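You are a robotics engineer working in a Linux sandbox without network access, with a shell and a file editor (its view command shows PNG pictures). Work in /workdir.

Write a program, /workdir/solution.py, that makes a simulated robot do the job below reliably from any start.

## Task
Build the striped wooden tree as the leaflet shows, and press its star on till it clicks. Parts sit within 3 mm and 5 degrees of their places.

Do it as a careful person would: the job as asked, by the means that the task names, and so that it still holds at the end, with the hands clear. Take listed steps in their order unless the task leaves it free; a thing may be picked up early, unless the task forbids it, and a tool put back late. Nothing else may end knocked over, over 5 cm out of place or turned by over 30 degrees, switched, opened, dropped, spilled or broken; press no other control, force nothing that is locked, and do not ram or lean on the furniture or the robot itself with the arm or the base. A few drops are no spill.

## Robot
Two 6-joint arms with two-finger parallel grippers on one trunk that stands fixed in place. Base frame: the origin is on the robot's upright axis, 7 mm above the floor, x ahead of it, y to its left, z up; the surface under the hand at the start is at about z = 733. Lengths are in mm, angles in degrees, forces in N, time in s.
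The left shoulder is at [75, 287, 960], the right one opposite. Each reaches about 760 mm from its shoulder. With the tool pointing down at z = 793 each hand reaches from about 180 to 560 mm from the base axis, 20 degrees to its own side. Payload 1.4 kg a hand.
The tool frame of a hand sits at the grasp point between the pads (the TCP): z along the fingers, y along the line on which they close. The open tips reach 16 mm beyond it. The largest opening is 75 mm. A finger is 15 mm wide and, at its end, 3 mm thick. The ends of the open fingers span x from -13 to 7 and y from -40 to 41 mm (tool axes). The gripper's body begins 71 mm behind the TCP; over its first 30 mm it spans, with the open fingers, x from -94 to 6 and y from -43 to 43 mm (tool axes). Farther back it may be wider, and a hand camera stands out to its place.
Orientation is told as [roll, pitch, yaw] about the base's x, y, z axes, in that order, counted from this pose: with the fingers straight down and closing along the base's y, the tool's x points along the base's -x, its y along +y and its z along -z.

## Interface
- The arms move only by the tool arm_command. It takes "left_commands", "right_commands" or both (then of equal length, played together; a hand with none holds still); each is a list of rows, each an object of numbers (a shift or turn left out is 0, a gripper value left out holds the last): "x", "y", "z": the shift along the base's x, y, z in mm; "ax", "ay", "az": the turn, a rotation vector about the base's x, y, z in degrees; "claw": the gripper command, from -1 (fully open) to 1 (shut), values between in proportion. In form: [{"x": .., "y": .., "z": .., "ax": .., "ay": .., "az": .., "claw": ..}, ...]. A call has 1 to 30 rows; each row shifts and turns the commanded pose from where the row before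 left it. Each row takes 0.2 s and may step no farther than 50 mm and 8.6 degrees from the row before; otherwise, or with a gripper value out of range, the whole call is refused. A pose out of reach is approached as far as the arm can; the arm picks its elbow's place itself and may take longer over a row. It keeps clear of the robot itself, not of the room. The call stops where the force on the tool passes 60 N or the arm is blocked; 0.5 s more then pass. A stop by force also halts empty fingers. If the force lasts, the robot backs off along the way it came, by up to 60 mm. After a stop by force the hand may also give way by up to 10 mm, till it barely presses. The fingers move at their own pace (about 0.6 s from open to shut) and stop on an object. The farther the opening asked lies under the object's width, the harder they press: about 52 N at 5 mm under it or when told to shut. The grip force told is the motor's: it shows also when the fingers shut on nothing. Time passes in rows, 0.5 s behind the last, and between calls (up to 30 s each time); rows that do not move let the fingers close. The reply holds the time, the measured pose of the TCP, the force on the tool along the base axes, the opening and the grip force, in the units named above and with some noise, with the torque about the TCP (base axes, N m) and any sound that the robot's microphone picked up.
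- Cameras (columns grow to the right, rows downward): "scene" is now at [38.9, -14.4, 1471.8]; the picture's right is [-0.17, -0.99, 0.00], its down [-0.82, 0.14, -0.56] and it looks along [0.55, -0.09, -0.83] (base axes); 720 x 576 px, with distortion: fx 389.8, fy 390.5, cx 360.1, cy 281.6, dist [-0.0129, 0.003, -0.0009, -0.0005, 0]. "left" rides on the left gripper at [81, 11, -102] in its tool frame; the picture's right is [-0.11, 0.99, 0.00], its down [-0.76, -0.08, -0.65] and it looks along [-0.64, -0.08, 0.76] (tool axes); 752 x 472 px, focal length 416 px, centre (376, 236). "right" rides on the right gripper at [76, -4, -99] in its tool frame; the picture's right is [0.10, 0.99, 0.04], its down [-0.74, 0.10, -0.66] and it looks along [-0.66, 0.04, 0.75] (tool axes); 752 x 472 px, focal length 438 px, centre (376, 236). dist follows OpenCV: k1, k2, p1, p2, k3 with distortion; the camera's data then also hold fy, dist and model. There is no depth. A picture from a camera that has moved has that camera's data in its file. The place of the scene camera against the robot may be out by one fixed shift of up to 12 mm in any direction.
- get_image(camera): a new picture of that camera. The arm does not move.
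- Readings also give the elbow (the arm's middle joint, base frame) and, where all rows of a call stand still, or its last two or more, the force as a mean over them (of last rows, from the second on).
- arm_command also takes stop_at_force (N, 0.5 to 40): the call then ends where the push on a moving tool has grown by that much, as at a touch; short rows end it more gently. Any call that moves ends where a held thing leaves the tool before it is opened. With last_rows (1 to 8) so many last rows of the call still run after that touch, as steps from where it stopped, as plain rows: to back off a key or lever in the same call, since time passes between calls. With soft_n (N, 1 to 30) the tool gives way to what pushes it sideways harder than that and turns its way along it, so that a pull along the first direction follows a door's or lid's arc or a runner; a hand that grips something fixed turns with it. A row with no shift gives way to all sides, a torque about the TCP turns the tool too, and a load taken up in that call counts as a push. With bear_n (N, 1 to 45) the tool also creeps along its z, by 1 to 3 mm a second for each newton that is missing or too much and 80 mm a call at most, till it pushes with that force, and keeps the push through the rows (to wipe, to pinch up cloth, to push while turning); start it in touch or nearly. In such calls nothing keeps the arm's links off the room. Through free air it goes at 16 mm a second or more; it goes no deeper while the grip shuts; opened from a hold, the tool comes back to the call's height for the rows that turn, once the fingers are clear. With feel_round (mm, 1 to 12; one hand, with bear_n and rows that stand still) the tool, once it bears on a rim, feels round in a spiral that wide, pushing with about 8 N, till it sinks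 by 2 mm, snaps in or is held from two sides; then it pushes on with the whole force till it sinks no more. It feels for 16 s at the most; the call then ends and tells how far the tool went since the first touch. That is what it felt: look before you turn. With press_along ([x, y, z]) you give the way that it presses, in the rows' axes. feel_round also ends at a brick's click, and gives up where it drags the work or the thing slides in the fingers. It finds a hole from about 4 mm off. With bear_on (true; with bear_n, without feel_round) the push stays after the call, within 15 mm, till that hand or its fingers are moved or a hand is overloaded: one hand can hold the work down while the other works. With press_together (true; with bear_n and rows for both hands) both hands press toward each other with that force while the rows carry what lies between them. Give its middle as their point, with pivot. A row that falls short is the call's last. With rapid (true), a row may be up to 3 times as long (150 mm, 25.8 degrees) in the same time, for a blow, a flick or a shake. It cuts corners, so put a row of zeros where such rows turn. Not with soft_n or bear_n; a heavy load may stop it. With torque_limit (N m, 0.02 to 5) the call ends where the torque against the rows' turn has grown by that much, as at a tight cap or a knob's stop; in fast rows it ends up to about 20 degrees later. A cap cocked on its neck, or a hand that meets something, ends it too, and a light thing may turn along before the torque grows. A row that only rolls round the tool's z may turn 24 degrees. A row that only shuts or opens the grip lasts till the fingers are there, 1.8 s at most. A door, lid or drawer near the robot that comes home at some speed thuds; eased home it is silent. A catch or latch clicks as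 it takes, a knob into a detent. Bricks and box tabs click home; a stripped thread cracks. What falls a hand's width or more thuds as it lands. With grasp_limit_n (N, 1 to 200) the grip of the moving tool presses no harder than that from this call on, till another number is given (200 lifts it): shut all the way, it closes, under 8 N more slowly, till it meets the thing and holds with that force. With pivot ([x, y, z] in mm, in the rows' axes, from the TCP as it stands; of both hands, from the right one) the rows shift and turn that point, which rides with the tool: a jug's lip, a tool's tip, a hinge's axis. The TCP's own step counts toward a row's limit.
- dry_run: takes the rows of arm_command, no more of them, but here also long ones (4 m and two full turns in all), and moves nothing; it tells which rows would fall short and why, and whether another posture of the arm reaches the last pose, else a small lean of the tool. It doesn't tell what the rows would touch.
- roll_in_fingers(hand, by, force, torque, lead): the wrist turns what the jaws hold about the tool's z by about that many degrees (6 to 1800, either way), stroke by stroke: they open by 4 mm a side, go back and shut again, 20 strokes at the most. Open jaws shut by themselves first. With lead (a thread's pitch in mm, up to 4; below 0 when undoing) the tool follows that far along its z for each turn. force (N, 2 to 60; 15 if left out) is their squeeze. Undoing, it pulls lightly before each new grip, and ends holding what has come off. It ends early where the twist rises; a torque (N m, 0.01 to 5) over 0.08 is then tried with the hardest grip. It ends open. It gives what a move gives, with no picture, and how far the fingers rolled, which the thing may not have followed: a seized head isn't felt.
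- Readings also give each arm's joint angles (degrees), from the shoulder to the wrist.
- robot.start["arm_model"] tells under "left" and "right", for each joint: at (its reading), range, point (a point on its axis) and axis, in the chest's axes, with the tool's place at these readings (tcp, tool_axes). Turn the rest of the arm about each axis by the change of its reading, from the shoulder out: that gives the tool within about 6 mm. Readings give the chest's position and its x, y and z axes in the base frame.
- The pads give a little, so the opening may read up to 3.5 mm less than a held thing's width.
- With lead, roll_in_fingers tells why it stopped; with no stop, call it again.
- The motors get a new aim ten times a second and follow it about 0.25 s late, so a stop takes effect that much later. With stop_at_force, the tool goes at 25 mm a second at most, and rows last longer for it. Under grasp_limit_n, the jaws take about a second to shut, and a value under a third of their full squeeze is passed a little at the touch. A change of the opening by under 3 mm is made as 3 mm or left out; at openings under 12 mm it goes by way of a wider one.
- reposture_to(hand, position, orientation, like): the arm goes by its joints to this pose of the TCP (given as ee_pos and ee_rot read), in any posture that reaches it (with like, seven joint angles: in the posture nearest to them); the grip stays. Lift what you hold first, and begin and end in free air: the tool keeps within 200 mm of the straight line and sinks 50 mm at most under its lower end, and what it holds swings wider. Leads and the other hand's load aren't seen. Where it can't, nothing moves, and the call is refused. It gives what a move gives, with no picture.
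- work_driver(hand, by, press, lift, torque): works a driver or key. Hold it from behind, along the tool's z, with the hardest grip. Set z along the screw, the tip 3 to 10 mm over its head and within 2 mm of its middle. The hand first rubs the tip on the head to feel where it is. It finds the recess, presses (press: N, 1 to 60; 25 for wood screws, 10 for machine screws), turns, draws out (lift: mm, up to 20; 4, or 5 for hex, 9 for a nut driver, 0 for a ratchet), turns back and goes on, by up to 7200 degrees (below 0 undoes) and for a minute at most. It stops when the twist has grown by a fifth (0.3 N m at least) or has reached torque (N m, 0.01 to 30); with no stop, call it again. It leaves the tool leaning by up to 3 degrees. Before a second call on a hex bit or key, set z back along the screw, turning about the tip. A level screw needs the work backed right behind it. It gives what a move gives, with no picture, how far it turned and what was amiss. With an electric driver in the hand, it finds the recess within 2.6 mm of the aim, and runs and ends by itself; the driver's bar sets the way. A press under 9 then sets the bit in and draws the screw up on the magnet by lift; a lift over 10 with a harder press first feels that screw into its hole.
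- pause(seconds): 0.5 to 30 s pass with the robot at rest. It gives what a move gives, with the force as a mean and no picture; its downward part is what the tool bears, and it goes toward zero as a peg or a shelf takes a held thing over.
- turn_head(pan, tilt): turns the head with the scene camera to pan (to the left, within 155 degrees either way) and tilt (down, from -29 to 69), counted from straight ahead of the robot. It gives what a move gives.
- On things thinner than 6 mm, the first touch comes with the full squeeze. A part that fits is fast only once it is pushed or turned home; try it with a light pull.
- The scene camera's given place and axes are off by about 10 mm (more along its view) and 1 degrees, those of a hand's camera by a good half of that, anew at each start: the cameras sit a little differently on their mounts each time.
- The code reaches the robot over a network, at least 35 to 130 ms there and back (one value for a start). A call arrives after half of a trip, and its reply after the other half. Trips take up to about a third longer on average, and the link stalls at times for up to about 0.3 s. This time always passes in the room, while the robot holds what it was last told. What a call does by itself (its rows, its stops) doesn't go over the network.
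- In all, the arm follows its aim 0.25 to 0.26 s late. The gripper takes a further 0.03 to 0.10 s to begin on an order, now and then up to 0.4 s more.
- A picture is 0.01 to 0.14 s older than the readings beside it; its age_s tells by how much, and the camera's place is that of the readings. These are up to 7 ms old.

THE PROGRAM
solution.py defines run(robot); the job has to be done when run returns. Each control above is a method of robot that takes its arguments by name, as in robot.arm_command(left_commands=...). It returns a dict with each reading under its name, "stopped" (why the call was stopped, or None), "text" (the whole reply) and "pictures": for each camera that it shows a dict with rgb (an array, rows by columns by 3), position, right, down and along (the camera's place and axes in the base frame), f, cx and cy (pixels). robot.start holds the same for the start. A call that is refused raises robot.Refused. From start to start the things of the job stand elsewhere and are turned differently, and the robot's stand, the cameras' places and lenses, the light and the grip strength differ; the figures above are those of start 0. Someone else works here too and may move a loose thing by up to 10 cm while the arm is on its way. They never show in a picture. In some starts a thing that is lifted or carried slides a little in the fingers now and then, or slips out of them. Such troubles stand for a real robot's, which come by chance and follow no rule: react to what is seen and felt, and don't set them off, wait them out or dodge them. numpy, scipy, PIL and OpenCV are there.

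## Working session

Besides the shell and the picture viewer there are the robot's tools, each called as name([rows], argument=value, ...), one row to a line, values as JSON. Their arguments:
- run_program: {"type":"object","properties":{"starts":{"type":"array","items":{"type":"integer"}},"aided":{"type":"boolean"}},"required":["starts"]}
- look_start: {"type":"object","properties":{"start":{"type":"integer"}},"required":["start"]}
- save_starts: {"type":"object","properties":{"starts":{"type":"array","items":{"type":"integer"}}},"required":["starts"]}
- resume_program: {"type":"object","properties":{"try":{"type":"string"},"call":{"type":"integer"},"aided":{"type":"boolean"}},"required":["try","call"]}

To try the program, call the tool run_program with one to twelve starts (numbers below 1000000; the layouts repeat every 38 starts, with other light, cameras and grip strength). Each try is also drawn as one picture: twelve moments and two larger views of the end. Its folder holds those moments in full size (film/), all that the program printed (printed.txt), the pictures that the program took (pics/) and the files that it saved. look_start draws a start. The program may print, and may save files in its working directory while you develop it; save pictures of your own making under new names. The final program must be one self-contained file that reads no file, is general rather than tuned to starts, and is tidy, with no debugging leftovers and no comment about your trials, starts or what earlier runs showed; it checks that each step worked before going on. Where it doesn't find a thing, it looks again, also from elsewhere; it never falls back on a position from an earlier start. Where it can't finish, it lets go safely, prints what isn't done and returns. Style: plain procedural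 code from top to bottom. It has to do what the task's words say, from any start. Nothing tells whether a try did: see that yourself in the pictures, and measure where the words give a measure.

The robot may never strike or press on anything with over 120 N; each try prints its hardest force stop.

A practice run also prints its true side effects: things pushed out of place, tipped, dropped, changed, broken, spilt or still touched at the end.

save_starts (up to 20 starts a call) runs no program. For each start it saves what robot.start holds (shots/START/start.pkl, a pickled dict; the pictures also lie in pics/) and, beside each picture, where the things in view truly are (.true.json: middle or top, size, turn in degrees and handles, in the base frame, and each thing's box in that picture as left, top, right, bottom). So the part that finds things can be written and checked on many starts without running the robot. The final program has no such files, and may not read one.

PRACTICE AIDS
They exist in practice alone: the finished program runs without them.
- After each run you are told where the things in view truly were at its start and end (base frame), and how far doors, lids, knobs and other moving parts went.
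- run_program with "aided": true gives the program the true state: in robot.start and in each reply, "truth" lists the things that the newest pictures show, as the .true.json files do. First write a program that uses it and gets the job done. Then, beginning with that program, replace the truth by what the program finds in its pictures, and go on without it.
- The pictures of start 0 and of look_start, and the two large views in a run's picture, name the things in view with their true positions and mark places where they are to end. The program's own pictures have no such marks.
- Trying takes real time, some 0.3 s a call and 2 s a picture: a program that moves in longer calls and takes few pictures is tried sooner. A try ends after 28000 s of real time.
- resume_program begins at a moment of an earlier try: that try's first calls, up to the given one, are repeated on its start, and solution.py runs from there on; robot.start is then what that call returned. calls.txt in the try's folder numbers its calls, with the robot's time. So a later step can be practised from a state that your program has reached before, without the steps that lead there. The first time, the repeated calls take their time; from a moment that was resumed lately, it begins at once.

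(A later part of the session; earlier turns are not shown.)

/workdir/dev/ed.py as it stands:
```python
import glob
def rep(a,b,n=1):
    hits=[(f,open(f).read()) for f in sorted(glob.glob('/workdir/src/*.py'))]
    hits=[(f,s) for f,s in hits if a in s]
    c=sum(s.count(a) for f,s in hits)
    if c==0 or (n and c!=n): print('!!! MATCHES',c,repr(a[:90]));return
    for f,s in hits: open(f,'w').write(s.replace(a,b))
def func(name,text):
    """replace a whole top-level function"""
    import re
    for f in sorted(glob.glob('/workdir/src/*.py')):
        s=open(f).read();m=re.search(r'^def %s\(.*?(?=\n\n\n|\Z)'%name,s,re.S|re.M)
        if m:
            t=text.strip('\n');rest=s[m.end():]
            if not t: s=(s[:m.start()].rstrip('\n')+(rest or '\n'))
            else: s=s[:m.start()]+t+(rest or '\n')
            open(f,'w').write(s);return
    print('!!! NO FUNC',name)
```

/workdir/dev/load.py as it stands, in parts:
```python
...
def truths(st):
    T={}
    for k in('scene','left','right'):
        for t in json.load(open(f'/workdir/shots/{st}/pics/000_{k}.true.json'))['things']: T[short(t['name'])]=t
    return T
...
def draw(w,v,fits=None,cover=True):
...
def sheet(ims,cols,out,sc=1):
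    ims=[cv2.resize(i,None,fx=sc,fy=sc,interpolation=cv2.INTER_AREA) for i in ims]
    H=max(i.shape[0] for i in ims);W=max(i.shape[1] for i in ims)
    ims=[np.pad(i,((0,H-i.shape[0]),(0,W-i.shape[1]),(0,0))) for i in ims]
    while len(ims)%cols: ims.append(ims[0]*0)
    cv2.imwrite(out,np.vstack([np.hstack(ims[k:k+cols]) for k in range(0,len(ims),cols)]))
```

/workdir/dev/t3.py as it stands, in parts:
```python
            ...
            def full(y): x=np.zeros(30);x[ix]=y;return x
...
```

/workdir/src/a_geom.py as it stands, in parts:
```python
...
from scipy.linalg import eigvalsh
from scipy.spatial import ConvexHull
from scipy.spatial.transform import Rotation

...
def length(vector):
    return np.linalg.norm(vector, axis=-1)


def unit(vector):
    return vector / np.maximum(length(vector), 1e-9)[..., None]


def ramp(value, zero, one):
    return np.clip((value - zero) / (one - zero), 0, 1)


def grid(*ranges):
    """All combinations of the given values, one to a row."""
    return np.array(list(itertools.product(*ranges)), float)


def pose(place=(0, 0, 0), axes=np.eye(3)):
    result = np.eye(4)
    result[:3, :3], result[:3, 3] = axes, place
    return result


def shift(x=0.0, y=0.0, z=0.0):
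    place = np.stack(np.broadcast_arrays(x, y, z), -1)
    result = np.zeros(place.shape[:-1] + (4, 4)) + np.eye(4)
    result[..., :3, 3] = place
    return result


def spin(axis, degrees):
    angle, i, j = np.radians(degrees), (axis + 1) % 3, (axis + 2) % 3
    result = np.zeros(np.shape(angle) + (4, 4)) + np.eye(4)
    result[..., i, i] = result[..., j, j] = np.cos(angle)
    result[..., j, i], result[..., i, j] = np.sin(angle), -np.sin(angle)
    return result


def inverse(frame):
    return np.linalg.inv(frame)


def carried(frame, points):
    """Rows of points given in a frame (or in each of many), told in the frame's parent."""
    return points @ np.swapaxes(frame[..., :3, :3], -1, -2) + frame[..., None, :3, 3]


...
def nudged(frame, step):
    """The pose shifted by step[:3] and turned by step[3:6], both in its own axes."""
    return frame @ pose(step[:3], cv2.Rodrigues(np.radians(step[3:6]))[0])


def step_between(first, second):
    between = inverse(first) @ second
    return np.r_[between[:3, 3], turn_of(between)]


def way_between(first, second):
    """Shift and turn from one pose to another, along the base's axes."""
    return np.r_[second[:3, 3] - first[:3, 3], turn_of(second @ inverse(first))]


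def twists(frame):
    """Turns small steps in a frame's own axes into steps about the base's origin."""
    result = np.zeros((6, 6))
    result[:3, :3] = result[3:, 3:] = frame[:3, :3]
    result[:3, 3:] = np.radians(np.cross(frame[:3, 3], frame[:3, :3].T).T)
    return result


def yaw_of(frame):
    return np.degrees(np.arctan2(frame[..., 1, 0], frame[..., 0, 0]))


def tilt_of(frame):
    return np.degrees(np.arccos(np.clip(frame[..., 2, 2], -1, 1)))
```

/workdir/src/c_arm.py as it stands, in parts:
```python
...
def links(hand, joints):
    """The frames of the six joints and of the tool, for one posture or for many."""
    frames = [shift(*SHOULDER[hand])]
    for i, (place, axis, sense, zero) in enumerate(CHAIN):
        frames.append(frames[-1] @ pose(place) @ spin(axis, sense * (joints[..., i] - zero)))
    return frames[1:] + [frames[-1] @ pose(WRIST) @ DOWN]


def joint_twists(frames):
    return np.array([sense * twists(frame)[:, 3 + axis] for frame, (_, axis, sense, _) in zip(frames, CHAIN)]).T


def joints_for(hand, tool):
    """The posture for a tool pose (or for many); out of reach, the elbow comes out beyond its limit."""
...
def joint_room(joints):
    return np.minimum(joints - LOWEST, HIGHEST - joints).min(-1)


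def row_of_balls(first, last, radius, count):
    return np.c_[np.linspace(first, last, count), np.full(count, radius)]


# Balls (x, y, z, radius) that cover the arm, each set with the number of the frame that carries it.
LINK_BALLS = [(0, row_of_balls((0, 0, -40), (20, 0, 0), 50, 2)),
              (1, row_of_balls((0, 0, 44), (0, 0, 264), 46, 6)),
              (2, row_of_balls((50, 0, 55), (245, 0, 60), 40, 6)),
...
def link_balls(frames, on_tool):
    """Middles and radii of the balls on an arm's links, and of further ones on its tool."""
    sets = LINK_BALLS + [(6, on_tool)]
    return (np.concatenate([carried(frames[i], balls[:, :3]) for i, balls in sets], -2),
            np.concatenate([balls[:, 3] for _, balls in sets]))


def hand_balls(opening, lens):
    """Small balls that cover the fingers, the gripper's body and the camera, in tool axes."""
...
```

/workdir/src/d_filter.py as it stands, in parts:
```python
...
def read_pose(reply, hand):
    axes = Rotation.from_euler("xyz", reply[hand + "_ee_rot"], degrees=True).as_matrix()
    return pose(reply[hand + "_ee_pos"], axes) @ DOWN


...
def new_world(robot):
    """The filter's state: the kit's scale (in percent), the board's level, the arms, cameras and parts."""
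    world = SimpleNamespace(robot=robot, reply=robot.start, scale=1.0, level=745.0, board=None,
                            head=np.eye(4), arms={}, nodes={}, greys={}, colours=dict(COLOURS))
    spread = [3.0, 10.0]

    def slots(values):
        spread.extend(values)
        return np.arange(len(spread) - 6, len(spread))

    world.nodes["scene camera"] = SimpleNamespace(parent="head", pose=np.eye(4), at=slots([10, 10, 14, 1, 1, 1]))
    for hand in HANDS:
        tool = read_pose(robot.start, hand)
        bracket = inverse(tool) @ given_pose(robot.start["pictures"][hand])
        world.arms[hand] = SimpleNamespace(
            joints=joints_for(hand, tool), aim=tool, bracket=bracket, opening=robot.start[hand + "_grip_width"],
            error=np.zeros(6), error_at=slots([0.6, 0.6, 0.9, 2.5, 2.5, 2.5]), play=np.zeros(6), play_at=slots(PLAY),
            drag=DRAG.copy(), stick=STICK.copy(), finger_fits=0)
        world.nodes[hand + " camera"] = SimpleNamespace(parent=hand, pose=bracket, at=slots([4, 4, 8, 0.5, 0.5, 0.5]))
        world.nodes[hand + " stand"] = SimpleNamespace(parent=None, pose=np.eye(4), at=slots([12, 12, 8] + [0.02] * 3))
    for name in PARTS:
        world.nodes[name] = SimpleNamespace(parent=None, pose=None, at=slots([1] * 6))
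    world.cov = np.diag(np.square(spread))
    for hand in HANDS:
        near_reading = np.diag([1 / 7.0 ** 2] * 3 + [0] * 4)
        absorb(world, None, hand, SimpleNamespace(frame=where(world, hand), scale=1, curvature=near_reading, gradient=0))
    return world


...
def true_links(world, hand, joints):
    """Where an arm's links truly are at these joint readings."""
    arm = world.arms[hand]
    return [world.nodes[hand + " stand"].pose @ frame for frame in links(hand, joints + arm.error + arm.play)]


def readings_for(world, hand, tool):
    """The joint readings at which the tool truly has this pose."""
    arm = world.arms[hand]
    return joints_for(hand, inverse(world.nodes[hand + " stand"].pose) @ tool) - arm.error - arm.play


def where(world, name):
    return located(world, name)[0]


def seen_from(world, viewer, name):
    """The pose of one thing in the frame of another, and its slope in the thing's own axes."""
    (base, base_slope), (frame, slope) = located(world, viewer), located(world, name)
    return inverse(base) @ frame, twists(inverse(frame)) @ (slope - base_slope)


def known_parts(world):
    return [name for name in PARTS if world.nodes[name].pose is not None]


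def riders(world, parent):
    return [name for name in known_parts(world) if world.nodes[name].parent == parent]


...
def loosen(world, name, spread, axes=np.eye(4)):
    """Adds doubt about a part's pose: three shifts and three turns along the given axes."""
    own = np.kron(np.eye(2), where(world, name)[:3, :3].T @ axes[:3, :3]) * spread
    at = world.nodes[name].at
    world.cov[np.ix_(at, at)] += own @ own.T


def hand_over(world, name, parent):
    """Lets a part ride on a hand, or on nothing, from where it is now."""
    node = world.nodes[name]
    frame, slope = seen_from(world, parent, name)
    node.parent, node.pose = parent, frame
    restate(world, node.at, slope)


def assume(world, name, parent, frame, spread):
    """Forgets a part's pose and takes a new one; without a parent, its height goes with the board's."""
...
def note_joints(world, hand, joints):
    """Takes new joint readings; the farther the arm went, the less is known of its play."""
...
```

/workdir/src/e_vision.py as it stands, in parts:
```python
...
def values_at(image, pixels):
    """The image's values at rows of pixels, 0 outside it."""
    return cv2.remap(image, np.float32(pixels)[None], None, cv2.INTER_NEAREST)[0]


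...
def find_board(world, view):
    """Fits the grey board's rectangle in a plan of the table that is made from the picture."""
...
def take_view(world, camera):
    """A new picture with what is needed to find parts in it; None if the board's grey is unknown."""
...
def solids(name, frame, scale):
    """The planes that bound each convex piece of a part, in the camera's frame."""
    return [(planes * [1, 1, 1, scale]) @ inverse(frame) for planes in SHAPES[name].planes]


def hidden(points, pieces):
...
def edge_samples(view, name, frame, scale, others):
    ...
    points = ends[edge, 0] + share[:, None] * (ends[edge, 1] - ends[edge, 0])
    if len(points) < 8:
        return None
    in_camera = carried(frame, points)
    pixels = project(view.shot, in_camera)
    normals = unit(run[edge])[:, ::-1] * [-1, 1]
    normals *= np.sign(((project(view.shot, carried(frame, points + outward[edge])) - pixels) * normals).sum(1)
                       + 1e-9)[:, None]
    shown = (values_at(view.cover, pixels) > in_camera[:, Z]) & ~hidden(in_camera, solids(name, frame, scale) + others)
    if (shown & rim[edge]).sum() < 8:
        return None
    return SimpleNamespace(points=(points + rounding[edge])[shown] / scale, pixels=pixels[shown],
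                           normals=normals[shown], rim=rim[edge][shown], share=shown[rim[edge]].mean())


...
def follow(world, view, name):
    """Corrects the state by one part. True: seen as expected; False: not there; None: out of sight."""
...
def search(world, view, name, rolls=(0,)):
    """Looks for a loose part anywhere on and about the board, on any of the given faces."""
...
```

```bash
cd /workdir && python - <<'EOF'
exec(open('/workdir/dev/ed.py').read())
rep("""    shown = (values_at(view.cover, pixels) > in_camera[:, Z]) & ~hidden(in_camera, solids(name, frame, scale) + others)
""","""    open_to_view = ~hidden(in_camera, solids(name, frame, scale) + others)
    shown = open_to_view & (values_at(view.cover, pixels) > in_camera[:, Z])
""")
rep("share=shown[rim[edge]].mean())","share=shown[open_to_view].mean())")
rep("""LINK_BALLS = [(0, row_of_balls((0, 0, -40), (20, 0, 0), 50, 2)),
              (1, row""","""LINK_BALLS = [(1, row""")
rep("arms={}, nodes={}, greys={}, colours=dict(COLOURS))","arms={}, nodes={}, greys={}, colours=dict(COLOURS), sounds=[])")
EOF
cat > src/f_plan.py <<'EOF'


# ---------------------------------------------------------------- keeping clear, choosing grasps

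HOVER = 30.0
REST = {"left": np.array([42.0, -12, 105, 77, 90, 0]), "right": np.array([-42.0, -12, 105, 77, 90, 0])}


class Setback(Exception):
    """A step did not work; the hands are freed, the table is looked over, and the step begins again."""


def box_round(frame, corners):
    return frame @ pose((corners.min(0) + corners.max(0)) / 2), np.ptp(corners, axis=0) / 2


def part_boxes(world, name):
    shape = SHAPES[name]
    return [box_round(where(world, name), body * world.scale)
            for body in (shape.bodies if name == "foot" else [shape.corners])]


def room_boxes(world):
    """The table, the robot's platform and mast, the leaflet, and whatever lies beyond the board's ends."""
    deep, wide = BOARD_HALF * world.scale
    board = world.board @ shift(z=world.level)
    return [box_round(board, grid((-900, 900), (-1200, 1200), (-300, 0))),
            box_round(np.eye(4), PLATFORM), box_round(np.eye(4), grid((-150, 40), (-50, 50), (890, 1550))),
            box_round(board @ shift(deep + 45) @ spin(Y, 20), grid((0, 300), (-350, 350), (0, 290))),
            box_round(board, grid((-80, 400), (wide + 70, wide + 400), (0, 100))),
            box_round(board, grid((-80, 400), (-wide - 70, -wide - 400), (0, 100)))]


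def box_gaps(points, box):
    beyond = abs(carried(inverse(box[0]), points)) - box[1]
    return length(np.maximum(beyond, 0)) + np.minimum(beyond.max(-1), 0)


def part_points(world, name):
    """Points along the edges of a part and of what rides on it, in its own frame."""
    points = [np.linspace(a, b, int(length(b - a) / 14) + 2) * world.scale for a, b in SHAPES[name].edges[:, :2]]
    points += [carried(world.nodes[rider].pose, part_points(world, rider)) for rider in riders(world, name)]
    return np.unique(np.vstack(points).round(1), axis=0)


def clearance(world, hand, postures, opening, ignored=(), laden=False, both_arms=True):
    """For each posture, how near the arm (if laden, with what it holds) comes to anything."""
    held = riders(world, hand)
    on_tool = [hand_balls(opening, world.nodes[hand + " camera"].pose)]
    on_tool += [np.pad(carried(world.nodes[name].pose, part_points(world, name)), ((0, 0), (0, 1)))
                for name in held if laden]
    frames = true_links(world, hand, postures)
    middles, radii = link_balls(frames, np.vstack(on_tool))
    ignored = [*ignored, *held, *(rider for name in held for rider in riders(world, name))]
    boxes = room_boxes(world) + [box for name in known_parts(world) if name not in ignored
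                                 for box in part_boxes(world, name)]
    rough, rough_radii = link_balls(frames, ROUGH_HAND)
    result = np.full(len(postures), 60.0)
    for box in boxes:
        near = (box_gaps(rough, box) - rough_radii).min(-1) < result + (200 if held and laden else 25)
        result[near] = np.minimum(result[near], (box_gaps(middles[near], box) - radii).min(-1))
    if both_arms:
        other, other_radii = link_balls(true_links(world, OTHER[hand], world.arms[OTHER[hand]].joints), ROUGH_HAND)
        gaps = length(rough[:, :, None] - other) - rough_radii[:, None] - other_radii
        result = np.minimum(result, gaps.min((1, 2)) - 10)
    return result


def strides(postures, others):
    """Roughly how far the hand travels between postures."""
    return length((postures - others) * [7, 7, 6, 4, 3, 2])


def route(world, hand, goal):
    """Postures that lead from where the arm is to the goal, well clear of everything on the way."""
    arm = world.arms[hand]
    ends = np.array([arm.joints, goal])
    stations = [ends]
    for end, tool in zip(ends, true_links(world, hand, ends)[-1]):
        ways = grid((0, -50, -130), (0, 50, 110, 180, 250))[1:]
        for back in (unit(tool[:2, 3] - SHOULDER[hand][:2]), -unit(tool[:2, X])):
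            stations.append(readings_for(world, hand, shift(*np.outer(back, ways[:, 0]), ways[:, 1]) @ tool))
        stations += [[[end[0], *high, roll] for roll in (0, end[5])] for high in ((-12, 90, 75, 90), (-30, 100, 65, 90))]
    stations = np.vstack(stations)
    gaps = clearance(world, hand, stations, arm.opening, laden=True)
    stations = np.vstack([ends, stations[2:][(gaps[2:] > 12) & (joint_room(stations[2:]) > 3)]])
    costs = strides(stations[:, None], stations) + 60
    checked = set()
    while True:
        total, before = dijkstra(costs, indices=1, return_predecessors=True)
        if np.isinf(total[0]):
            raise Setback(f"the {hand} arm has no clear way")
        path = [0]
        while path[-1] != 1:
            path.append(before[path[-1]])
        for i, j in [leg for leg in zip(path, path[1:]) if leg not in checked]:
            postures = np.linspace(stations[i], stations[j], int(costs[i, j] / 18))
            wanted = (np.minimum(gaps[:2], 0.6 * gaps[:2]) - 1 + 0.08 * strides(postures[:, None], ends)).min(1)
            if (clearance(world, hand, postures, arm.opening, laden=True) < np.minimum(wanted, 25)).any():
                costs[i, j] = costs[j, i] = np.inf
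                break
            checked.add((i, j))
        else:
            return stations[path[1:]]


def viewpoint(world, hand, target, heading, tilt, distance, through=25.0, freedom=180):
    """A posture from which the hand's camera sees the target past its fingers, about as wished."""
    lens = world.nodes[hand + " camera"].pose[:3, 3]
    turn, lean, zoom = grid(np.linspace(-freedom, freedom, 13), (-15, -7, 0, 7, 15), (0.85, 1, 1.2, 1.4)).T
    seen = lens + np.outer(distance * zoom, unit(np.array([0, 0, through]) - lens))
    postures = readings_for(
        world, hand, pose(target) @ spin(Z, heading + turn) @ spin(Y, -tilt - lean) @ DOWN @ shift(*-seen.T))
    costs = abs(turn) / 30 + abs(lean) / 10 + abs(zoom - 1) * 5 + cramp(world, hand, postures, WIDEST, 15, 40)
    if not np.isfinite(costs.min()):
        raise Setback(f"the {hand} hand finds no place to look from")
    return postures[costs.argmin()]


def cramp(world, hand, postures, opening, least, ample, **options):
    """A cost for postures near their joints' limits or near things; infinite where they won't do."""
    room = joint_room(postures)
    costs = np.full(len(postures), np.inf)
    if (room > 4).any():
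        gaps = clearance(world, hand, postures[room > 4], opening, **options)
        costs[room > 4] = np.where(gaps > least, 3 * ramp(gaps, ample, least) ** 2, np.inf)
    return costs + ramp(room, 12, 4) + 3 * ramp(postures[:, 2], 65, 32) ** 2


def grasps_for(world, name):
    """Poses of the tool in a part's frame, with the pads on two of its upright faces."""
    sides, backs, tilts = (0, 180), [0], (-28, -20, -10, 0, 10, 20, 28, 35)
    if name == "foot":
        sides, height, tilts = (0, 90, 180, 270), POST_TOP * world.scale - 20, (0, 15, 30, 45, 60)
    elif name == "star":
        height = STAR_MIDDLE * world.scale - 2
    elif name == "trunk":
        sides, backs, height = (0, 90, 180, 270), (-5, 5), 17
    else:
        backs, height = np.linspace(-1, 1, 5) * max(SHAPES[name].size[X] * world.scale / 2 - 20, 4), 12.8
    side, back, tilt = grid(sides, backs, tilts).T
    return spin(Z, side) @ shift(-back, 0, height) @ spin(Y, -tilt) @ DOWN @ shift(z=-8)


def grip_width(world, name, grasp):
    """How wide a part is between the pads."""
    size = {"foot": [13.5, 6.6, 0], "star": [0, STAR_THICKNESS, 0]}.get(name, SHAPES[name].size)
    return abs(grasp[..., :3, Y]) @ size * world.scale


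def seat_of(world, name):
    """The height at which a part sits on the foot."""
    return world.scale * (PLATE_HEIGHT + sum(SHAPES[lower].size[Z] for lower in ORDER[:ORDER.index(name)]))


def lowest_hold(world, hand, name, grasps):
    """How far down the post a part can be led before the post's top would meet the hand."""
    balls = hand_balls(WIDTH, world.nodes[hand + " camera"].pose)
    middles, radii = carried(grasps, balls[:, :3]), balls[:, 3]
    over = (abs(middles[..., X]) < 12 + radii) & (abs(middles[..., Y]) < 9 + radii)
    roof = np.where(over, middles[..., Z] - radii, np.inf).min(-1)
    return np.maximum(seat_of(world, name), POST_TOP * world.scale - roof + 3)


def threading(world, hand, name, grasps):
    """For each grasp: the cost of leading the part down the post, and which way round it is done best."""
    low = lowest_hold(world, hand, name, grasps)
    costs = [sum(cramp(world, hand, readings_for(world, hand, where(world, "foot") @ shift(z=z) @ spin(Z, way) @ grasps),
                       45, 2, 8, ignored=["foot", name] + riders(world, "foot"), both_arms=False)
                 for z in (POST_TOP * world.scale + HOVER, low)) for way in (0, 180)]
    return np.min(costs, 0) + ((low - seat_of(world, name)) / 25) ** 1.5, 180 * np.argmin(costs, 0)


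def backed_off(tool, distance=65):
    """Where the tool waits over a grasp."""
    return shift(*np.moveaxis(distance * unit([0, 0, 2] - tool[..., :3, Z]), -1, 0)) @ tool


def reaching(world, hand, name, tools, opening):
    """For each tool pose at a part, the cost of coming down to it with open fingers."""
    return sum(cramp(world, hand, readings_for(world, hand, at), wide, least, ample, both_arms=False,
                     ignored=[name, "table"])
               for at, wide, least, ample in ((tools, opening, 3, 14), (backed_off(tools), opening, 8, 20)))


def best_grasp(world, name):
    """The hand and grasp with which a part can be both taken and threaded, or None."""
    grasps = grasps_for(world, name)
    opening = grip_width(world, name, grasps).max() + 20
    costs = np.array([reaching(world, hand, name, where(world, name) @ grasps, opening)
                      + threading(world, hand, name, grasps)[0] for hand in HANDS])
    side, index = np.unravel_index(costs.argmin(), costs.shape)
    return (HANDS[side], grasps[index], costs.min()) if np.isfinite(costs.min()) else None


def free_room(world, name, places):
    """For each place of a part, how far it would lie from the other parts and from the board's rim."""
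    points = part_points(world, name)
    points = carried(places, points[points[:, Z] < 70])
    rim = (BOARD_HALF * world.scale - abs(carried(inverse(world.board), points)[..., :2])).min((1, 2))
    gaps = [box_gaps(points, box).min(1) for other in known_parts(world)
            if other not in [name] + riders(world, name) for box in part_boxes(world, other)]
    return np.min(gaps + [np.full(len(places), 200)], 0), rim


def stands_for(world):
    """Places for the foot at which both hands can work on the post, the best first."""
    x, y, yaw = grid(range(300, 501, 10), range(-90, 91, 10), (-24, -12, 0, 12, 24)).T
    places = shift(x, y, world.level) @ spin(Z, yaw)
    gaps, rim = free_room(world, "foot", places)
    reach = np.hypot(x - SHOULDER["left"][X], abs(y) + SHOULDER["left"][Y])
    costs = 3 * ramp(gaps, 50, 8) ** 2 + 4 * ramp(reach, 440, 540) ** 2 + ramp(x, 360, 300) + abs(yaw) / 20
    usable = (gaps > 8) & (rim > 5) & (reach < 540)
    return places[usable][costs[usable].argsort()]
EOF
python - <<'EOF'
exec(open('/workdir/dev/ed.py').read())
rep("from scipy.spatial import ConvexHull\n","from scipy.sparse.csgraph import dijkstra\nfrom scipy.spatial import ConvexHull\n")
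rep("def room_boxes(world):","def room_boxes(world, table_top):")
rep("(-1200, 1200), (-300, 0)))","(-1200, 1200), (-300, table_top)))")
rep("""    boxes = room_boxes(world) + [box for name in known_parts(world) if name not in ignored
                                 for box in part_boxes(world, name)]
""","""    boxes = room_boxes(world, -8 if "table" in ignored else 0)
    boxes += [box for name in known_parts(world) if name not in ignored for box in part_boxes(world, name)]
""")
EOF
cat > dev/t7.py <<'EOF'
exec(open('/workdir/dev/load.py').read())
def truth_world(st):
    start=pickle.load(open(f'shots/{st}/start.pkl','rb'));T=truths(st)
    w=new_world(SimpleNamespace(start=start))
    w.scale=T['board']['size'][0]/780;w.level=T['board']['foot_top_z'][0]+6;w.board=shift(*T['board']['centre'][:2])@spin(Z,(T['board']['yaw']+180)%180-90)
    for n in PARTS:
        if n in T: w.nodes[n].pose=shift(*T[n]['centre'][:2],w.level)@spin(Z,T[n]['yaw'])
    for h in HANDS: w.arms[h].joints=REST[h]
    return w
if __name__=='__main__' and len(sys.argv)<2:
  print(links('left',REST['left'])[-1])
  for st in range(38):
    w=truth_world(st);t0=time.time()
    if 'foot' not in known_parts(w): w.nodes['foot'].pose=shift(500,0,w.level)
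    S=stands_for(w)
    if not len(S): print(st,'NO STAND');continue
    msg='%2d foot(%3.0f,%4.0f)->(%3.0f,%3.0f,%3.0f)g%2.0f'%(st,*where(w,'foot')[:2,3],*S[0][:2,3],yaw_of(S[0]),free_room(w,'foot',S[:1])[0][0]);w.nodes['foot'].pose=S[0]
    for n in ORDER:
        if n in known_parts(w):
            g=best_grasp(w,n)
            if g is None: msg+=' **%s(%.0f,%.0f,%.0f)'%(n,*where(w,n)[:2,3],yaw_of(where(w,n)))
            else: msg+=' %s%+.0f/%.0f/%.0f'%(g[0][0],-np.degrees(np.arcsin(g[1][2,0])),lowest_hold(w,g[0],n,g[1])-seat_of(w,n),g[2])
        w.nodes[n].parent='foot';w.nodes[n].pose=shift(z=seat_of(w,n))
    print(msg)
  print(time.time()-t0)
EOF
python dev/t7.py
```

```text
[[  -0.73   -0.67    0.13  217.04]
 [  -0.66    0.74    0.12  441.4 ]
 [  -0.17    0.     -0.98 1021.04]
 [   0.      0.      0.      1.  ]]
 0 foot(561, -71)->(460,-20,  0)g28 r+35/88/7 l+35/0/0 r+28/26/2 r+35/0/0 l+35/30/2 l+35/0/0 r+35/0/0 l+35/0/1 **pink(313,-158,-125) r+35/0/0
 1 foot(393, -89)->(370,-50,  0)g41 r+28/87/7 l+28/0/0 r+20/28/1 r+35/2/0 r+28/0/0 l+28/0/0 **purple(227,-426,152) r+20/0/0 r+10/0/0 r+20/0/0
 2 foot(582, -70)->(440,-80,  0)g 9 **trunk(404,-91,-107) l+28/0/2 **red(630,-274,106) r+28/10/0 r+20/6/1 l+35/0/2 r+20/0/0 l+35/0/3 r+20/0/0 r+28/0/0
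 3 foot(491, 148)->(450, 70,-12)g25 l+35/80/7 l+28/0/0 **red(441,-226,12) l+35/0/1 l+28/0/0 l+20/0/0 l+20/0/0 l+20/0/0 l+35/0/0 l+28/0/0
 4 foot(549,  85)->(470, 30,-12)g15 **trunk(440,48,-115) l+28/0/2 l+35/0/0 **teal(623,-307,-105) l+28/0/0 l+35/1/1 r+35/0/3 l+35/0/0 **pink(595,-126,-104) **star(427,-70,79)
 5 foot(515, -63)->(380, 20,  0)g33 l+28/172/18 r+35/44/2 l+35/0/0 r+35/0/0 l+28/1/0 l+28/0/0 r+28/0/0 l+20/0/0 r+20/0/1 r+35/0/0
 6 foot(435,  -3)->(330, 90,  0)g40 l+35/91/7 l+20/52/3 r-20/14/1 r-20/0/1 l+10/0/1 l+20/0/0 l+20/0/0 l+20/0/0 **pink(195,-133,-105) l+10/0/1
 7 foot(490,  79)->(440,  0,  0)g28 l+35/82/6 l+28/0/0 r+35/0/0 l+35/49/3 l+28/0/0 l+28/0/0 r+28/0/3 r+35/0/0 r+35/0/1 r+35/0/0
 8 foot(564, -46)->(390, 50,  0)g36 l+35/79/6 l+28/0/0 r+35/0/0 r+35/0/0 l+28/0/0 l+10/0/0 r+35/0/0 l+20/0/0 r+35/0/0 r+35/0/0
 9 foot(471,  87)->(360, 30,  0)g24 l+35/88/7 r+28/0/1 l+35/30/1 r+35/0/0 l+35/3/0 l+20/0/0 r+28/0/0 l+20/0/0 r+28/0/0 r+35/0/0
10 foot(246, -31)->(370,-50,  0)g32 r+20/95/7 r+35/0/1 r+28/26/1 r+20/39/2 l+35/0/0 l+28/0/0 r+20/0/0 r+28/0/0 r+20/0/0 r+20/0/0
11 foot(442,-127)->(380,-60,  0)g43 r+20/102/8 l+28/0/3 r+35/0/0 r+28/17/1 l+35/0/0 l+35/0/0 r+20/0/0 r+28/0/0 r+20/0/0 r+28/0/0
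12 foot(406, 160)->(340, 90,  0)g36 l+10/90/7 l+10/36/2 r+28/38/4 l+10/32/2 l+10/15/1 l+10/0/0 r+35/0/0 l+28/0/0 r+35/0/0 r+35/0/1
13 foot(477, -56)->(360, 60,  0)g41 r+35/90/7 l+35/49/3 r+28/28/1 r+35/0/0 l+28/10/0 **cream(564,118,-106) r+35/0/0 l+20/0/0 r+35/0/1 l+35/0/0
14 foot(565, -37)->(460, 10,  0)g29 l+35/89/7 r+35/0/0 l+35/0/0 r+35/0/0 l+35/0/0 l+35/0/0 r+35/0/1 l+35/0/0 r+35/0/0 l+35/0/1
15 foot(548,  45)->(420, 30,  0)g12 **trunk(455,43,-74) l+28/0/0 l+20/36/2 r+35/0/0 l+35/0/0 l+35/0/3 r+35/0/0 l+28/0/0 **pink(485,-340,-113) r+35/0/0
16 foot(518, -79)->(460,  0,  0)g28 l+35/88/7 **green(611,-134,-85) l+35/29/1 l+35/0/0 l+35/0/0 l+35/0/0 r+35/0/0 l+35/0/0 r+35/0/0 r+35/0/0
17 foot(513,  47)->(460,  0,  0)g37 l+35/80/6 l+28/0/0 r+35/0/0 r+35/0/0 l+35/0/0 r+35/0/0 r+35/0/0 l+35/0/1 r+35/0/0 r+35/0/0
18 foot(407, -42)->(400,-10,  0)g37 l+35/82/6 r+28/0/0 r+35/0/0 r+20/19/1 r+28/0/0 l+28/0/0 r+20/0/0 l+35/0/0 r+28/0/0 l+35/0/0
19 foot(474, 109)->(420, 20,  0)g37 l+20/91/7 r+28/0/0 l+28/40/2 l+35/31/2 r+28/1/0 l+20/0/0 r+35/0/0 l+28/0/0 r+20/0/13 l+35/0/0
20 foot(525,  46)->(410,  0,  0)g10 **trunk(374,-3,8) l+28/0/0 l+35/30/2 r+35/0/1 r+28/0/0 **cream(461,250,124) r+35/0/1 l+28/0/0 **pink(714,-150,-28) r+28/0/0
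21 foot(580,  -1)->(410, 20,  0)g 9 **trunk(376,33,12) l+28/0/0 l+35/48/3 **teal(610,-290,77) l+28/1/0 l+20/0/0 r+35/0/0 l+28/0/0 r+35/0/0 r+35/0/0
22 foot(507,  58)->(410,  0,  0)g11 **trunk(375,15,3) r+28/0/0 r+20/38/2 l+35/20/2 l+35/36/3 l+28/0/0 r+28/0/0 l+35/0/0 r+35/0/0 r+35/0/0
23 foot(593, -29)->(440,-30,  0)g11 **trunk(405,-40,-116) l+35/70/5 r+35/71/5 r+28/38/2 l+35/0/0 l+35/0/4 r+28/0/0 l+35/0/0 r+35/0/0 r+35/0/0
24 foot(443,-124)->(430,-20,  0)g31 r+28/89/7 r+28/0/0 r+35/27/1 l+28/12/0 l+35/1/0 **cream(558,87,-100) r+35/0/0 **blue(240,-64,-178) r+28/0/0 r+35/0/0Traceback (most recent call last):
  File "/workdir/dev/t7.py", line 13, in <module>
    w=truth_world(st);t0=time.time()
  File "/workdir/dev/t7.py", line 5, in truth_world
    w.scale=T['board']['size'][0]/780;w.level=T['board']['foot_top_z'][0]+6;w.board=shift(*T['board']['centre'][:2])@spin(Z,(T['board']['yaw']+180)%180-90)
            ~^^^^^^^^^
KeyError: 'board'
```

```bash
cd /workdir && cat > src/g_move.py <<'EOF'


# ---------------------------------------------------------------- moving soft arms

# How far each joint trails its command while it slides, and how far a short push must lead to move it at all:
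# the first row for falling angles, the second for rising ones. Both are learnt further on the way.
DRAG = np.array([[-0.4, -1.2, -1.0, -1.0, -1.0, -0.9], [0.4, 0.7, 0.6, 1.0, 1.0, 0.9]])
STICK = np.array([[-0.4, -1.6, -1.3, -1.0, -0.8, -0.6], [0.4, 1.3, 1.0, 1.0, 0.8, 0.6]])
PUSH_YIELD = np.array([0.55, 0.8, 0.8, 0.75, 0.75, 0.75])
JOINTS = np.arange(6)


def take_in(world, reply):
    world.reply = reply
    for hand, arm in world.arms.items():
        note_joints(world, hand, joints_for(hand, read_pose(reply, hand)))
        arm.opening = reply[hand + "_grip_width"]


def send(world, hand, aims, opening=None, **options):
    """Commands one posture to a row. A call that is stopped is a setback."""
    arm = world.arms[hand]
    rows = []
    for tool in links(hand, np.array(aims))[-1]:
        way, arm.aim = way_between(arm.aim, tool), tool
        count = int(max(length(way[:3]) / 48, length(way[3:]) / 8.3)) + 1
        rows += [dict(zip(("x", "y", "z", "ax", "ay", "az"), (way / count).tolist())) for _ in range(count)]
    if opening is not None:
        rows[0]["claw"] = float(np.clip(1 - 2 * opening / WIDEST, -1, 1))
    for first in range(0, len(rows), 30):
        take_in(world, world.robot.arm_command(**{hand + "_commands": rows[first:first + 30]}, **options))
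        if world.reply["stopped"]:
            arm.aim = read_pose(world.reply, hand)
            raise Setback(f"the {hand} arm was stopped: {world.reply['stopped']}")


def slack(arm):
    """The command at which no joint is pulled either way."""
    return arm.joints + DRAG.mean(0)


def set_fingers(world, hand, opening):
    send(world, hand, [slack(world.arms[hand])] * 4, opening)


def glide(world, hand, postures, stride, opening=None):
    """Moves through postures with a soft start and stop, leading each joint by its friction."""
    arm = world.arms[hand]
    postures = np.vstack([arm.joints, postures])
    gone = np.r_[0, np.cumsum(strides(postures[1:], postures[:-1]))]
    shares = (1 - np.cos(np.linspace(0, np.pi, int(gone[-1] / stride + gone[-1] ** 0.5 / 6) + 3))) / 2
    path = np.array([np.interp(shares * gone[-1], gone, angles) for angles in postures.T]).T
    ahead = path[np.minimum(np.arange(len(path) - 1) + 2, len(path) - 1)] - path[np.maximum(np.arange(len(path) - 1) - 1, 0)]
    rising = (ahead > 0).astype(int)
    moving = ramp(abs(ahead), 0.02, 0.15)
    aims = path[1:] + moving * arm.drag[rising, JOINTS] + (1 - moving) * DRAG.mean(0)
    send(world, hand, np.vstack([aims, aims[-1]]), opening)
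    arm.drag[rising[-1], JOINTS] += 0.2 * np.clip(path[-1] - arm.joints, -0.6, 0.6) * (abs(path[-1] - path[0]) > 3)


def go(world, hand, goal, opening=None):
    """Brings an arm to a posture by a clear way."""
    if opening is not None and abs(world.arms[hand].opening - opening) > 3:
        set_fingers(world, hand, opening)
    if strides(world.arms[hand].joints, goal) > 15:
        for station in route(world, hand, goal):
            glide(world, hand, station, 35 if riders(world, hand) else 50)


def slide(world, hand, tool, stride=12, opening=None):
    """Moves the tool along a straight line."""
    start = where(world, hand)
    step = step_between(start, tool)
    postures = readings_for(world, hand, np.array([nudged(start, step * share) for share in np.linspace(0.1, 1, 10)]))
    if joint_room(postures).min() < -1:
        raise Setback(f"the {hand} arm can't reach that far")
    glide(world, hand, postures, stride, opening)


def push_joints(world, hand, wanted):
    """Turns joints by small angles with one short push."""
    arm = world.arms[hand]
    before, rising, moving = arm.joints, (wanted > 0).astype(int), abs(wanted) > 0.04
    aim = np.where(moving, before + arm.stick[rising, JOINTS] + wanted / PUSH_YIELD, slack(arm))
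    send(world, hand, [aim, aim, slack(arm) + wanted + 0.3 * moving * (DRAG - DRAG.mean(0))[rising, JOINTS]])
    arm.stick[rising, JOINTS] += moving * np.clip(before + wanted - arm.joints, -0.4, 0.4) * 0.6
    arm.stick = np.clip(arm.stick / STICK, 0.3, 2.5) * STICK


def settle(world, hand, name, goal, tolerance):
    """Nudges the hand, or the part it holds, to a pose; the two big joints stick, so they are spared if possible."""
    tolerance = np.asarray(tolerance)
    for _ in range(10):
        frame = where(world, name)
        miss = way_between(frame, goal) / tolerance
        if abs(miss).max() < 1:
            return True
        effect = twists(pose(-frame[:3, 3])) @ joint_twists(true_links(world, hand, world.arms[hand].joints))
        effect /= tolerance[:, None]
        for used in ([1, 0, 0, 1, 1, 1], [1, 1, 0, 1, 1, 1], [1, 0, 1, 1, 1, 1], [1] * 6):
            wanted = np.linalg.lstsq(np.vstack([effect * used, 0.15 * np.eye(6)]), np.pad(miss, (0, 6)), rcond=None)[0]
            if abs(miss - effect @ wanted).max() < 0.85:
                break
        push_joints(world, hand, np.clip(wanted, -3, 3))
    return False
EOF
cat > src/h_task.py <<'EOF'


# ---------------------------------------------------------------- looking

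DISTINCT_FIRST = ["green", "teal", "blue", "purple", "red", "pink", "star", "orange", "foot", "trunk", "cream"]


def look(world, camera):
    """Takes a picture and corrects the state by every part in it; view.seen tells which were as expected."""
    view = take_view(world, camera)
    if view is None:
        raise Setback(f"the {camera} camera doesn't see the board")
    names = [name for name in DISTINCT_FIRST if name in known_parts(world)]
    view.seen = {name: follow(world, view, name) for name in names}
    if any(view.seen.values()):
        view.seen.update({name: follow(world, view, name) for name in names if view.seen[name] is False})
    return view


def look_at(world, hand, name):
    """Makes sure of a loose part's place with a hand's camera, also if it was moved a little."""
    loosen(world, name, [3, 3, 0.1, 0, 0, 3])
    view = look(world, hand)
    if not (view.seen[name] or search(world, view, name)):
        raise Setback(f"the {name} part is not where it was")


def rest(world, hand):
    go(world, hand, REST[hand])
    if world.arms[hand].opening < WIDEST - 3 and not riders(world, hand):
        set_fingers(world, hand, WIDEST)


def bearing(hand, point):
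    away = point[:2] - SHOULDER[hand][:2]
    return np.degrees(np.arctan2(away[Y], away[X]))


def look_over(world, hand, point, turn=0, tilt=0):
    """A picture of a spot on the table from well above it."""
    target = np.r_[point[:2], world.level]
    go(world, hand, viewpoint(world, hand, target, bearing(hand, point) + turn, tilt, 300, 35, 60), WIDEST)
    send(world, hand, [slack(world.arms[hand])])
    return look(world, hand)


def survey(world):
    """Looks over the table with the arms out of the way, and finds the parts that are not where they were."""
    for hand in HANDS:
        rest(world, hand)
    view = look(world, "scene")
    for name in DISTINCT_FIRST:
        if view.seen.get(name, False) is False and world.nodes[name].parent is None:
            search(world, view, name)
    return view


def calibrate(world):
    """Shows the parts to each hand's camera from several sides, so that the filter learns the arms' errors."""
    for hand in HANDS:
        places = np.array([where(world, name)[:2, 3] for name in known_parts(world)])
        nearest = places[length(places - SHOULDER[hand][:2] * [1, 0.6] - [330, 0]).argsort()[:4]]
        for point, turn, tilt in zip(nearest, (0, 50, -50, 0), (-10, -5, -5, 15)):
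            look_over(world, hand, (point + nearest.mean(0)) / 2, turn, tilt)
        rest(world, hand)
    find_board(world, survey(world))


# ---------------------------------------------------------------- taking and putting down

def pick(world, hand, name, grasp):
    """Takes a part with the given grasp and lifts it."""
    width = grip_width(world, name, grasp)
    go(world, hand, readings_for(world, hand, backed_off(where(world, name) @ grasp)), width + 20)
    for _ in range(3):
        look_at(world, hand, name)
        waiting = backed_off(where(world, name) @ grasp)
        if abs(way_between(where(world, hand), waiting)).max() < 8:
            break
        go(world, hand, readings_for(world, hand, waiting))
    slide(world, hand, shift(z=1) @ where(world, name) @ grasp)
    if look(world, hand).seen[name] is False:
        raise Setback(f"the {name} part is not between the fingers")
    settle(world, hand, hand, where(world, name) @ grasp, [1.5, 1.5, 2, 2, 2, 2])
    hand_over(world, name, hand)
    set_fingers(world, hand, 0)
    if abs(world.arms[hand].opening - width + 1.2) > 3.5:
        raise Setback(f"the fingers did not close on the {name} part")
    centre_in_fingers(world, name)
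    slide(world, hand, shift(z=45) @ where(world, hand))
    check_hold(world, hand, name)


def centre_in_fingers(world, name):
    """Closing pads push a part to their middle and turn its faces flat against them."""
    node = world.nodes[name]
    across = node.pose[:3, abs(node.pose[Y, :3]).argmax()]
    squared = nudged(np.eye(4), np.r_[0, 0, 0, np.degrees(np.cross(across, [0, np.sign(across[Y]), 0]))]) @ node.pose
    off_middle = (squared @ shift(z=SHAPES[name].size[Z] * world.scale / 2))[Y, 3]
    assume(world, name, node.parent, shift(y=-off_middle) @ squared, [1.5, 0.7, 1.5, 1, 2, 1])


def check_hold(world, hand, name):
    """Sees that a part is still in the fingers, and how it sits there now."""
    loosen(world, name, [1.5, 0.2, 1.5, 0.3, 2, 0.3], where(world, hand))
    view = look(world, hand)
    if world.arms[hand].opening < 2 or view.seen[name] is False:
        raise Setback(f"the {name} part does not sit in the fingers as it should")
    return view


def let_go(world, hand, name):
    """Opens the fingers and backs away."""
    hand_over(world, name, None)
    set_fingers(world, hand, world.arms[hand].opening + 20)
    slide(world, hand, backed_off(where(world, hand), 45))


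def put_down(world, hand, name, place):
    go(world, hand, readings_for(world, hand, shift(z=45) @ place @ inverse(world.nodes[name].pose)))
    check_hold(world, hand, name)
    slide(world, hand, place @ inverse(world.nodes[name].pose), 8)
    frame = where(world, name)
    let_go(world, hand, name)
    lay(world, name, shift(*frame[:2, 3], world.level) @ spin(Z, yaw_of(frame)))
    look_at(world, hand, name)


def carry_foot(world):
    """Stands the foot where both hands can work on it."""
    grasps = grasps_for(world, "foot")
    taking = [reaching(world, hand, "foot", where(world, "foot") @ grasps, 35) for hand in HANDS]
    for stand in stands_for(world)[:10]:
        costs = np.array([[taking[side] + reaching(world, hand, "foot", stand @ spin(Z, way) @ grasps, 35)
                           for way in (0, 180)] for side, hand in enumerate(HANDS)])
        if np.isfinite(costs.min()):
            side, way, index = np.unravel_index(costs.argmin(), costs.shape)
            pick(world, HANDS[side], "foot", grasps[index])
            put_down(world, HANDS[side], "foot", stand @ spin(Z, 180 * way))
            return
    raise Setback("there is no way to stand the foot within reach")


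# ---------------------------------------------------------------- building

def watch_post(world, hand, ahead):
    """Places a hand's camera so that it sees the top of the post from the side."""
    foot = where(world, "foot")
    target = foot[:3, 3] + ahead + [0, 0, POST_TOP * world.scale]
    heading = min((yaw_of(foot) + side + 180) % 360 - 180 for side in (-90, 90)) + 180 * (hand == "right")
    go(world, hand, viewpoint(world, hand, target, heading, 40, 280, -15, 36), WIDEST)
    send(world, hand, [slack(world.arms[hand])])


def over_post(world, name, height):
    """The pose of a held part in line with the post, at a height above the foot's underside."""
    foot = where(world, "foot")
    return foot @ shift(z=height) @ spin(Z, 180 * (foot[:3, X] @ where(world, name)[:3, X] < 0))


def line_up(world, hand, name):
    """Brings the held part's hole just over the post, watched by both hands' cameras."""
    top = POST_TOP * world.scale
    for attempt in range(8):
        loosen(world, "foot", [1, 1, 0.1, 0, 0, 1])
        own, side = check_hold(world, hand, name), look(world, OTHER[hand])
        if not (side.seen["foot"] or own.seen["foot"]):
            raise Setback("the foot is not where it was")
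        goal = over_post(world, name, top + 7)
        miss = way_between(where(world, name), goal)
        if length(miss[:2]) < 1.1 and abs(miss[Z]) < 5 and abs(miss[3:]).max() < 2:
            return
        if length(miss[:3]) > 8:
            slide(world, hand, goal @ inverse(world.nodes[name].pose), 8)
        settle(world, hand, name, goal, [0.6, 0.6, 3.5, 1.2, 1.2, 1.2])
    raise Setback(f"the {name} part does not come in line with the post")


def dip(world, hand, name, height):
    """Lowers the held part by the shoulder alone, which moves it straight down at the post's height."""
    lever = length(where(world, name)[:2, 3] - SHOULDER[hand][:2]) - 20
    for _ in range(4):
        drop = seen_from(world, "foot", name)[0][Z, 3] - height
        if drop < 2:
            break
        push_joints(world, hand, np.eye(6)[1] * np.degrees(min(drop, 12) / lever))


def thread(world, hand, name):
    """Leads the held part over the post and down it."""
    top = POST_TOP * world.scale
    grasp = inverse(world.nodes[name].pose)
    way = threading(world, hand, name, grasp[None])[1][0]
    go(world, hand, readings_for(world, hand, where(world, "foot") @ shift(z=top + HOVER) @ spin(Z, way) @ grasp))
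    watch_post(world, OTHER[hand], 0.4 * (where(world, name) - where(world, hand))[:3, 3] * [1, 1, 0])
    line_up(world, hand, name)
    if name == "star":
        return press_star(world, hand)
    dip(world, hand, name, top - 12)
    check_hold(world, hand, name)
    look(world, OTHER[hand])
    if seen_from(world, "foot", name)[0][Z, 3] > top - 5:
        raise Setback(f"the {name} part did not go onto the post")
    grasp = inverse(world.nodes[name].pose)
    slide(world, hand, over_post(world, name, lowest_hold(world, hand, name, grasp) + 1) @ grasp, 10)
    seat = over_post(world, name, seat_of(world, name))
    let_go(world, hand, name)
    assume(world, name, "foot", inverse(where(world, "foot")) @ seat, [0.5, 0.5, 0.6, 0.5, 0.5, 2.5])
    loosen(world, "foot", [4, 4, 0.1, 0, 0, 3])
    if not look(world, OTHER[hand]).seen[name]:
        raise Setback(f"the {name} part does not sit in its place")


def press_star(world, hand):
    dip(world, hand, "star", POST_TOP * world.scale - 8)
    look(world, OTHER[hand])


def run(robot):
    world = new_world(robot)
    for hand in HANDS:
        glide(world, hand, REST[hand], 50)
    survey(world)
    calibrate(world)
    carry_foot(world)
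    for name in ORDER:
        survey(world)
        hand, grasp, _ = best_grasp(world, name)
        pick(world, hand, name, grasp)
        thread(world, hand, name)
EOF
cat > dev/hook.py <<'EOF'


# ======== development harness (not part of the final program)
import sys, pickle, traceback, time
np.set_printoptions(precision=1, suppress=True, linewidth=200)
_W = SimpleNamespace(world=None, depth=0, calls=0, fits={}, views=[], keep=False)
class _Rec:
    def __init__(s, r): s.r = r; s.start = r.start; s.Refused = r.Refused; s.f = open('rec.pkl', 'wb'); s.put('start', {}, r.start)
    def put(s, n, k, v):
        v = dict(v); v['pictures'] = {c: {a: b for a, b in p.items() if a != 'rgb'} for c, p in (v.get('pictures') or {}).items()}
        pickle.dump((n, k, v), s.f); s.f.flush()
    def __getattr__(s, n):
        def f(**k):
            v = getattr(s.r, n)(**k); s.put(n, k, v); _W.calls += 1; return v
        return f
def _say(*a): print('%4d %5.0f' % (_W.calls, _W.world.reply['t']) + ' ' * _W.depth, *a)
def _wrap(name, after=None, enter=True):
    if name not in globals(): return
    f = globals()[name]
    def g(*a, **k):
        if enter: _say(name, *[x for x in a[1:] if isinstance(x, str)])
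        _W.depth += 1
        try: r = f(*a, **k)
        finally: _W.depth -= 1
        if after: after(r, *a, **k)
        return r
    globals()[name] = g
def _nw(r, *a): _W.world = r
_wrap('new_world', _nw, False)
def _fp(r, w, v, n, *a): _W.fits[n] = r
_wrap('fit_part', _fp, False)
def _lk(v, w, c, *a):
    held = [n for h in HANDS for n in riders(w, h) if n != 'foot']
    rel = ''
    if held and 'foot' in known_parts(w):
        e = way_between(over_post(w, held[0], POST_TOP * w.scale), where(w, held[0]))
        rel = 'inhand %s' % step_between(np.eye(4), inverse(w.nodes[held[0]].pose))[:3] + (' post %s' % e if length(e[:2]) < 30 else '')
    _say('look', c, sum(map(bool, v.seen.values())), ' '.join('%s%s:%.2f/%.0f' % ('' if v.seen.get(n) else '!', n, f.support, f.surprise) for n, f in _W.fits.items() if f and (not v.seen.get(n) or n in held)), rel)
    if _W.keep and _W.keep(_W.calls):
        im = draw(w, v, _W.fits); im = im if c == 'scene' else im[::-1, ::-1].copy()
        cv2.putText(im, '%d %s' % (_W.calls, c), (5, 22), 0, .8, (0, 255, 255), 2); _W.views.append(im)
    _W.fits = {}
_wrap('look', _lk, False)
def _se(r, w, v, n, *a): _W.fits = {}; (_W.calls > 8 or not r) and _say('search', v.camera, n, r, (where(w, n)[:3, 3], round(float(yaw_of(where(w, n)))), round(float(tilt_of(where(w, n))))) if r else '')
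_wrap('search', _se, False)
def _st(r, w, h, n, g, t): _say('settled', n, r, way_between(g, where(w, n)))
_wrap('settle', _st, False)
def _sl(r, w, h, g, *a, **k): _say('slid', way_between(g, where(w, h)), 'F', w.reply[h + '_force'])
_wrap('slide', _sl, False)
def _sf(r, w, h, o, *a): o < 70 and _say('fingers', round(float(o)), w.arms[h].opening, w.reply[h + '_finger_force'])
_wrap('set_fingers', _sf, False)
def _ti(r, w, L):
    ex = [(k, v) for k, v in L.items() if not k.startswith(('left_', 'right_', 'chest', 'head', 'left joints', 'right joints')) and k not in ('t', 'text', 'truth', 'pictures') and v is not None]
    if ex: _say('>>>', ex)
_wrap('take_in', _ti, False)
for _n in 'survey calibrate pick put_down carry_foot thread line_up dip press_star let_go relay recover turn_over scan'.split(): _wrap(_n)
def _si(s, m): Exception.__init__(s, m); _say('SETBACK', m)
Setback.__init__ = _si
_run = run
def run(robot):
    out = sys.stdout; sys.stdout = open('out.txt', 'w', buffering=1)
    try: _run(_Rec(robot))
    except Exception: traceback.print_exc(file=sys.stdout)
    sys.stdout = out
    print(open('out.txt').read().splitlines()[-1][:200])
EOF
cat > dev/mk.sh <<'EOF'
cd /workdir; cat src/*.py dev/hook.py $1 > solution.py; python -c "import solution"
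EOF
cat > dev/replay.py <<'EOF'
# usage: replay.py run [call numbers to draw...]
exec(open('/workdir/dev/load.py').read())
RUN=glob.glob('/workdir/runs/'+sys.argv[1])[0]
if os.environ.get('NEW'): exec(open('/workdir/dev/hook.py').read())
else: exec(open(RUN+'/solution.py').read())
def records(run):
    f=open(run+'/rec.pkl','rb');L=[]
    while True:
        try: L.append(pickle.load(f))
        except EOFError: return L
class Done(BaseException): pass
class Fake:
    Refused=type('Refused',(Exception,),{})
    def __init__(s,last): s.L=records(RUN);s.last=last;s.pics=sorted(glob.glob(RUN+'/pics/*.png'),key=lambda p:int(os.path.basename(p).split('_')[0]))[3:];s.start=s.L[0][2]
    def __getattr__(s,n):
        def f(**k):
            if _W.calls>=min(s.last,len(s.L)-1): raise Done
            _W.calls+=1;m,kk,v=s.L[_W.calls]
            if m!=n or set(k)!=set(kk) or k.get('camera')!=kk.get('camera'): print('DIVERGED at',_W.calls,file=sys.stderr);raise Done
            for c,p in v['pictures'].items(): p['rgb']=cv2.imread(s.pics.pop(0))[...,::-1].copy()
            return v
        return f
want=list(map(int,sys.argv[2:]));_W.keep=lambda c:c in want
out=sys.stdout;sys.stdout=open('/workdir/dev/replay.txt','w')
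try: _run(Fake(max(want) if want else 1e9))
except (Done,Setback): pass
finally: sys.stdout.close();sys.stdout=out
w=_W.world
if _W.views: sheet(_W.views,min(3,len(_W.views)) if len(_W.views)!=4 else 2,'/workdir/dev/a.png',.8 if len(_W.views) not in(1,2,4) else 1)
EOF
python - <<'EOF'
exec(open('/workdir/dev/ed.py').read())
rep("balls = hand_balls(WIDTH, world","balls = hand_balls(WIDEST, world")
EOF
sh dev/mk.sh
```

```text
(no output)
```

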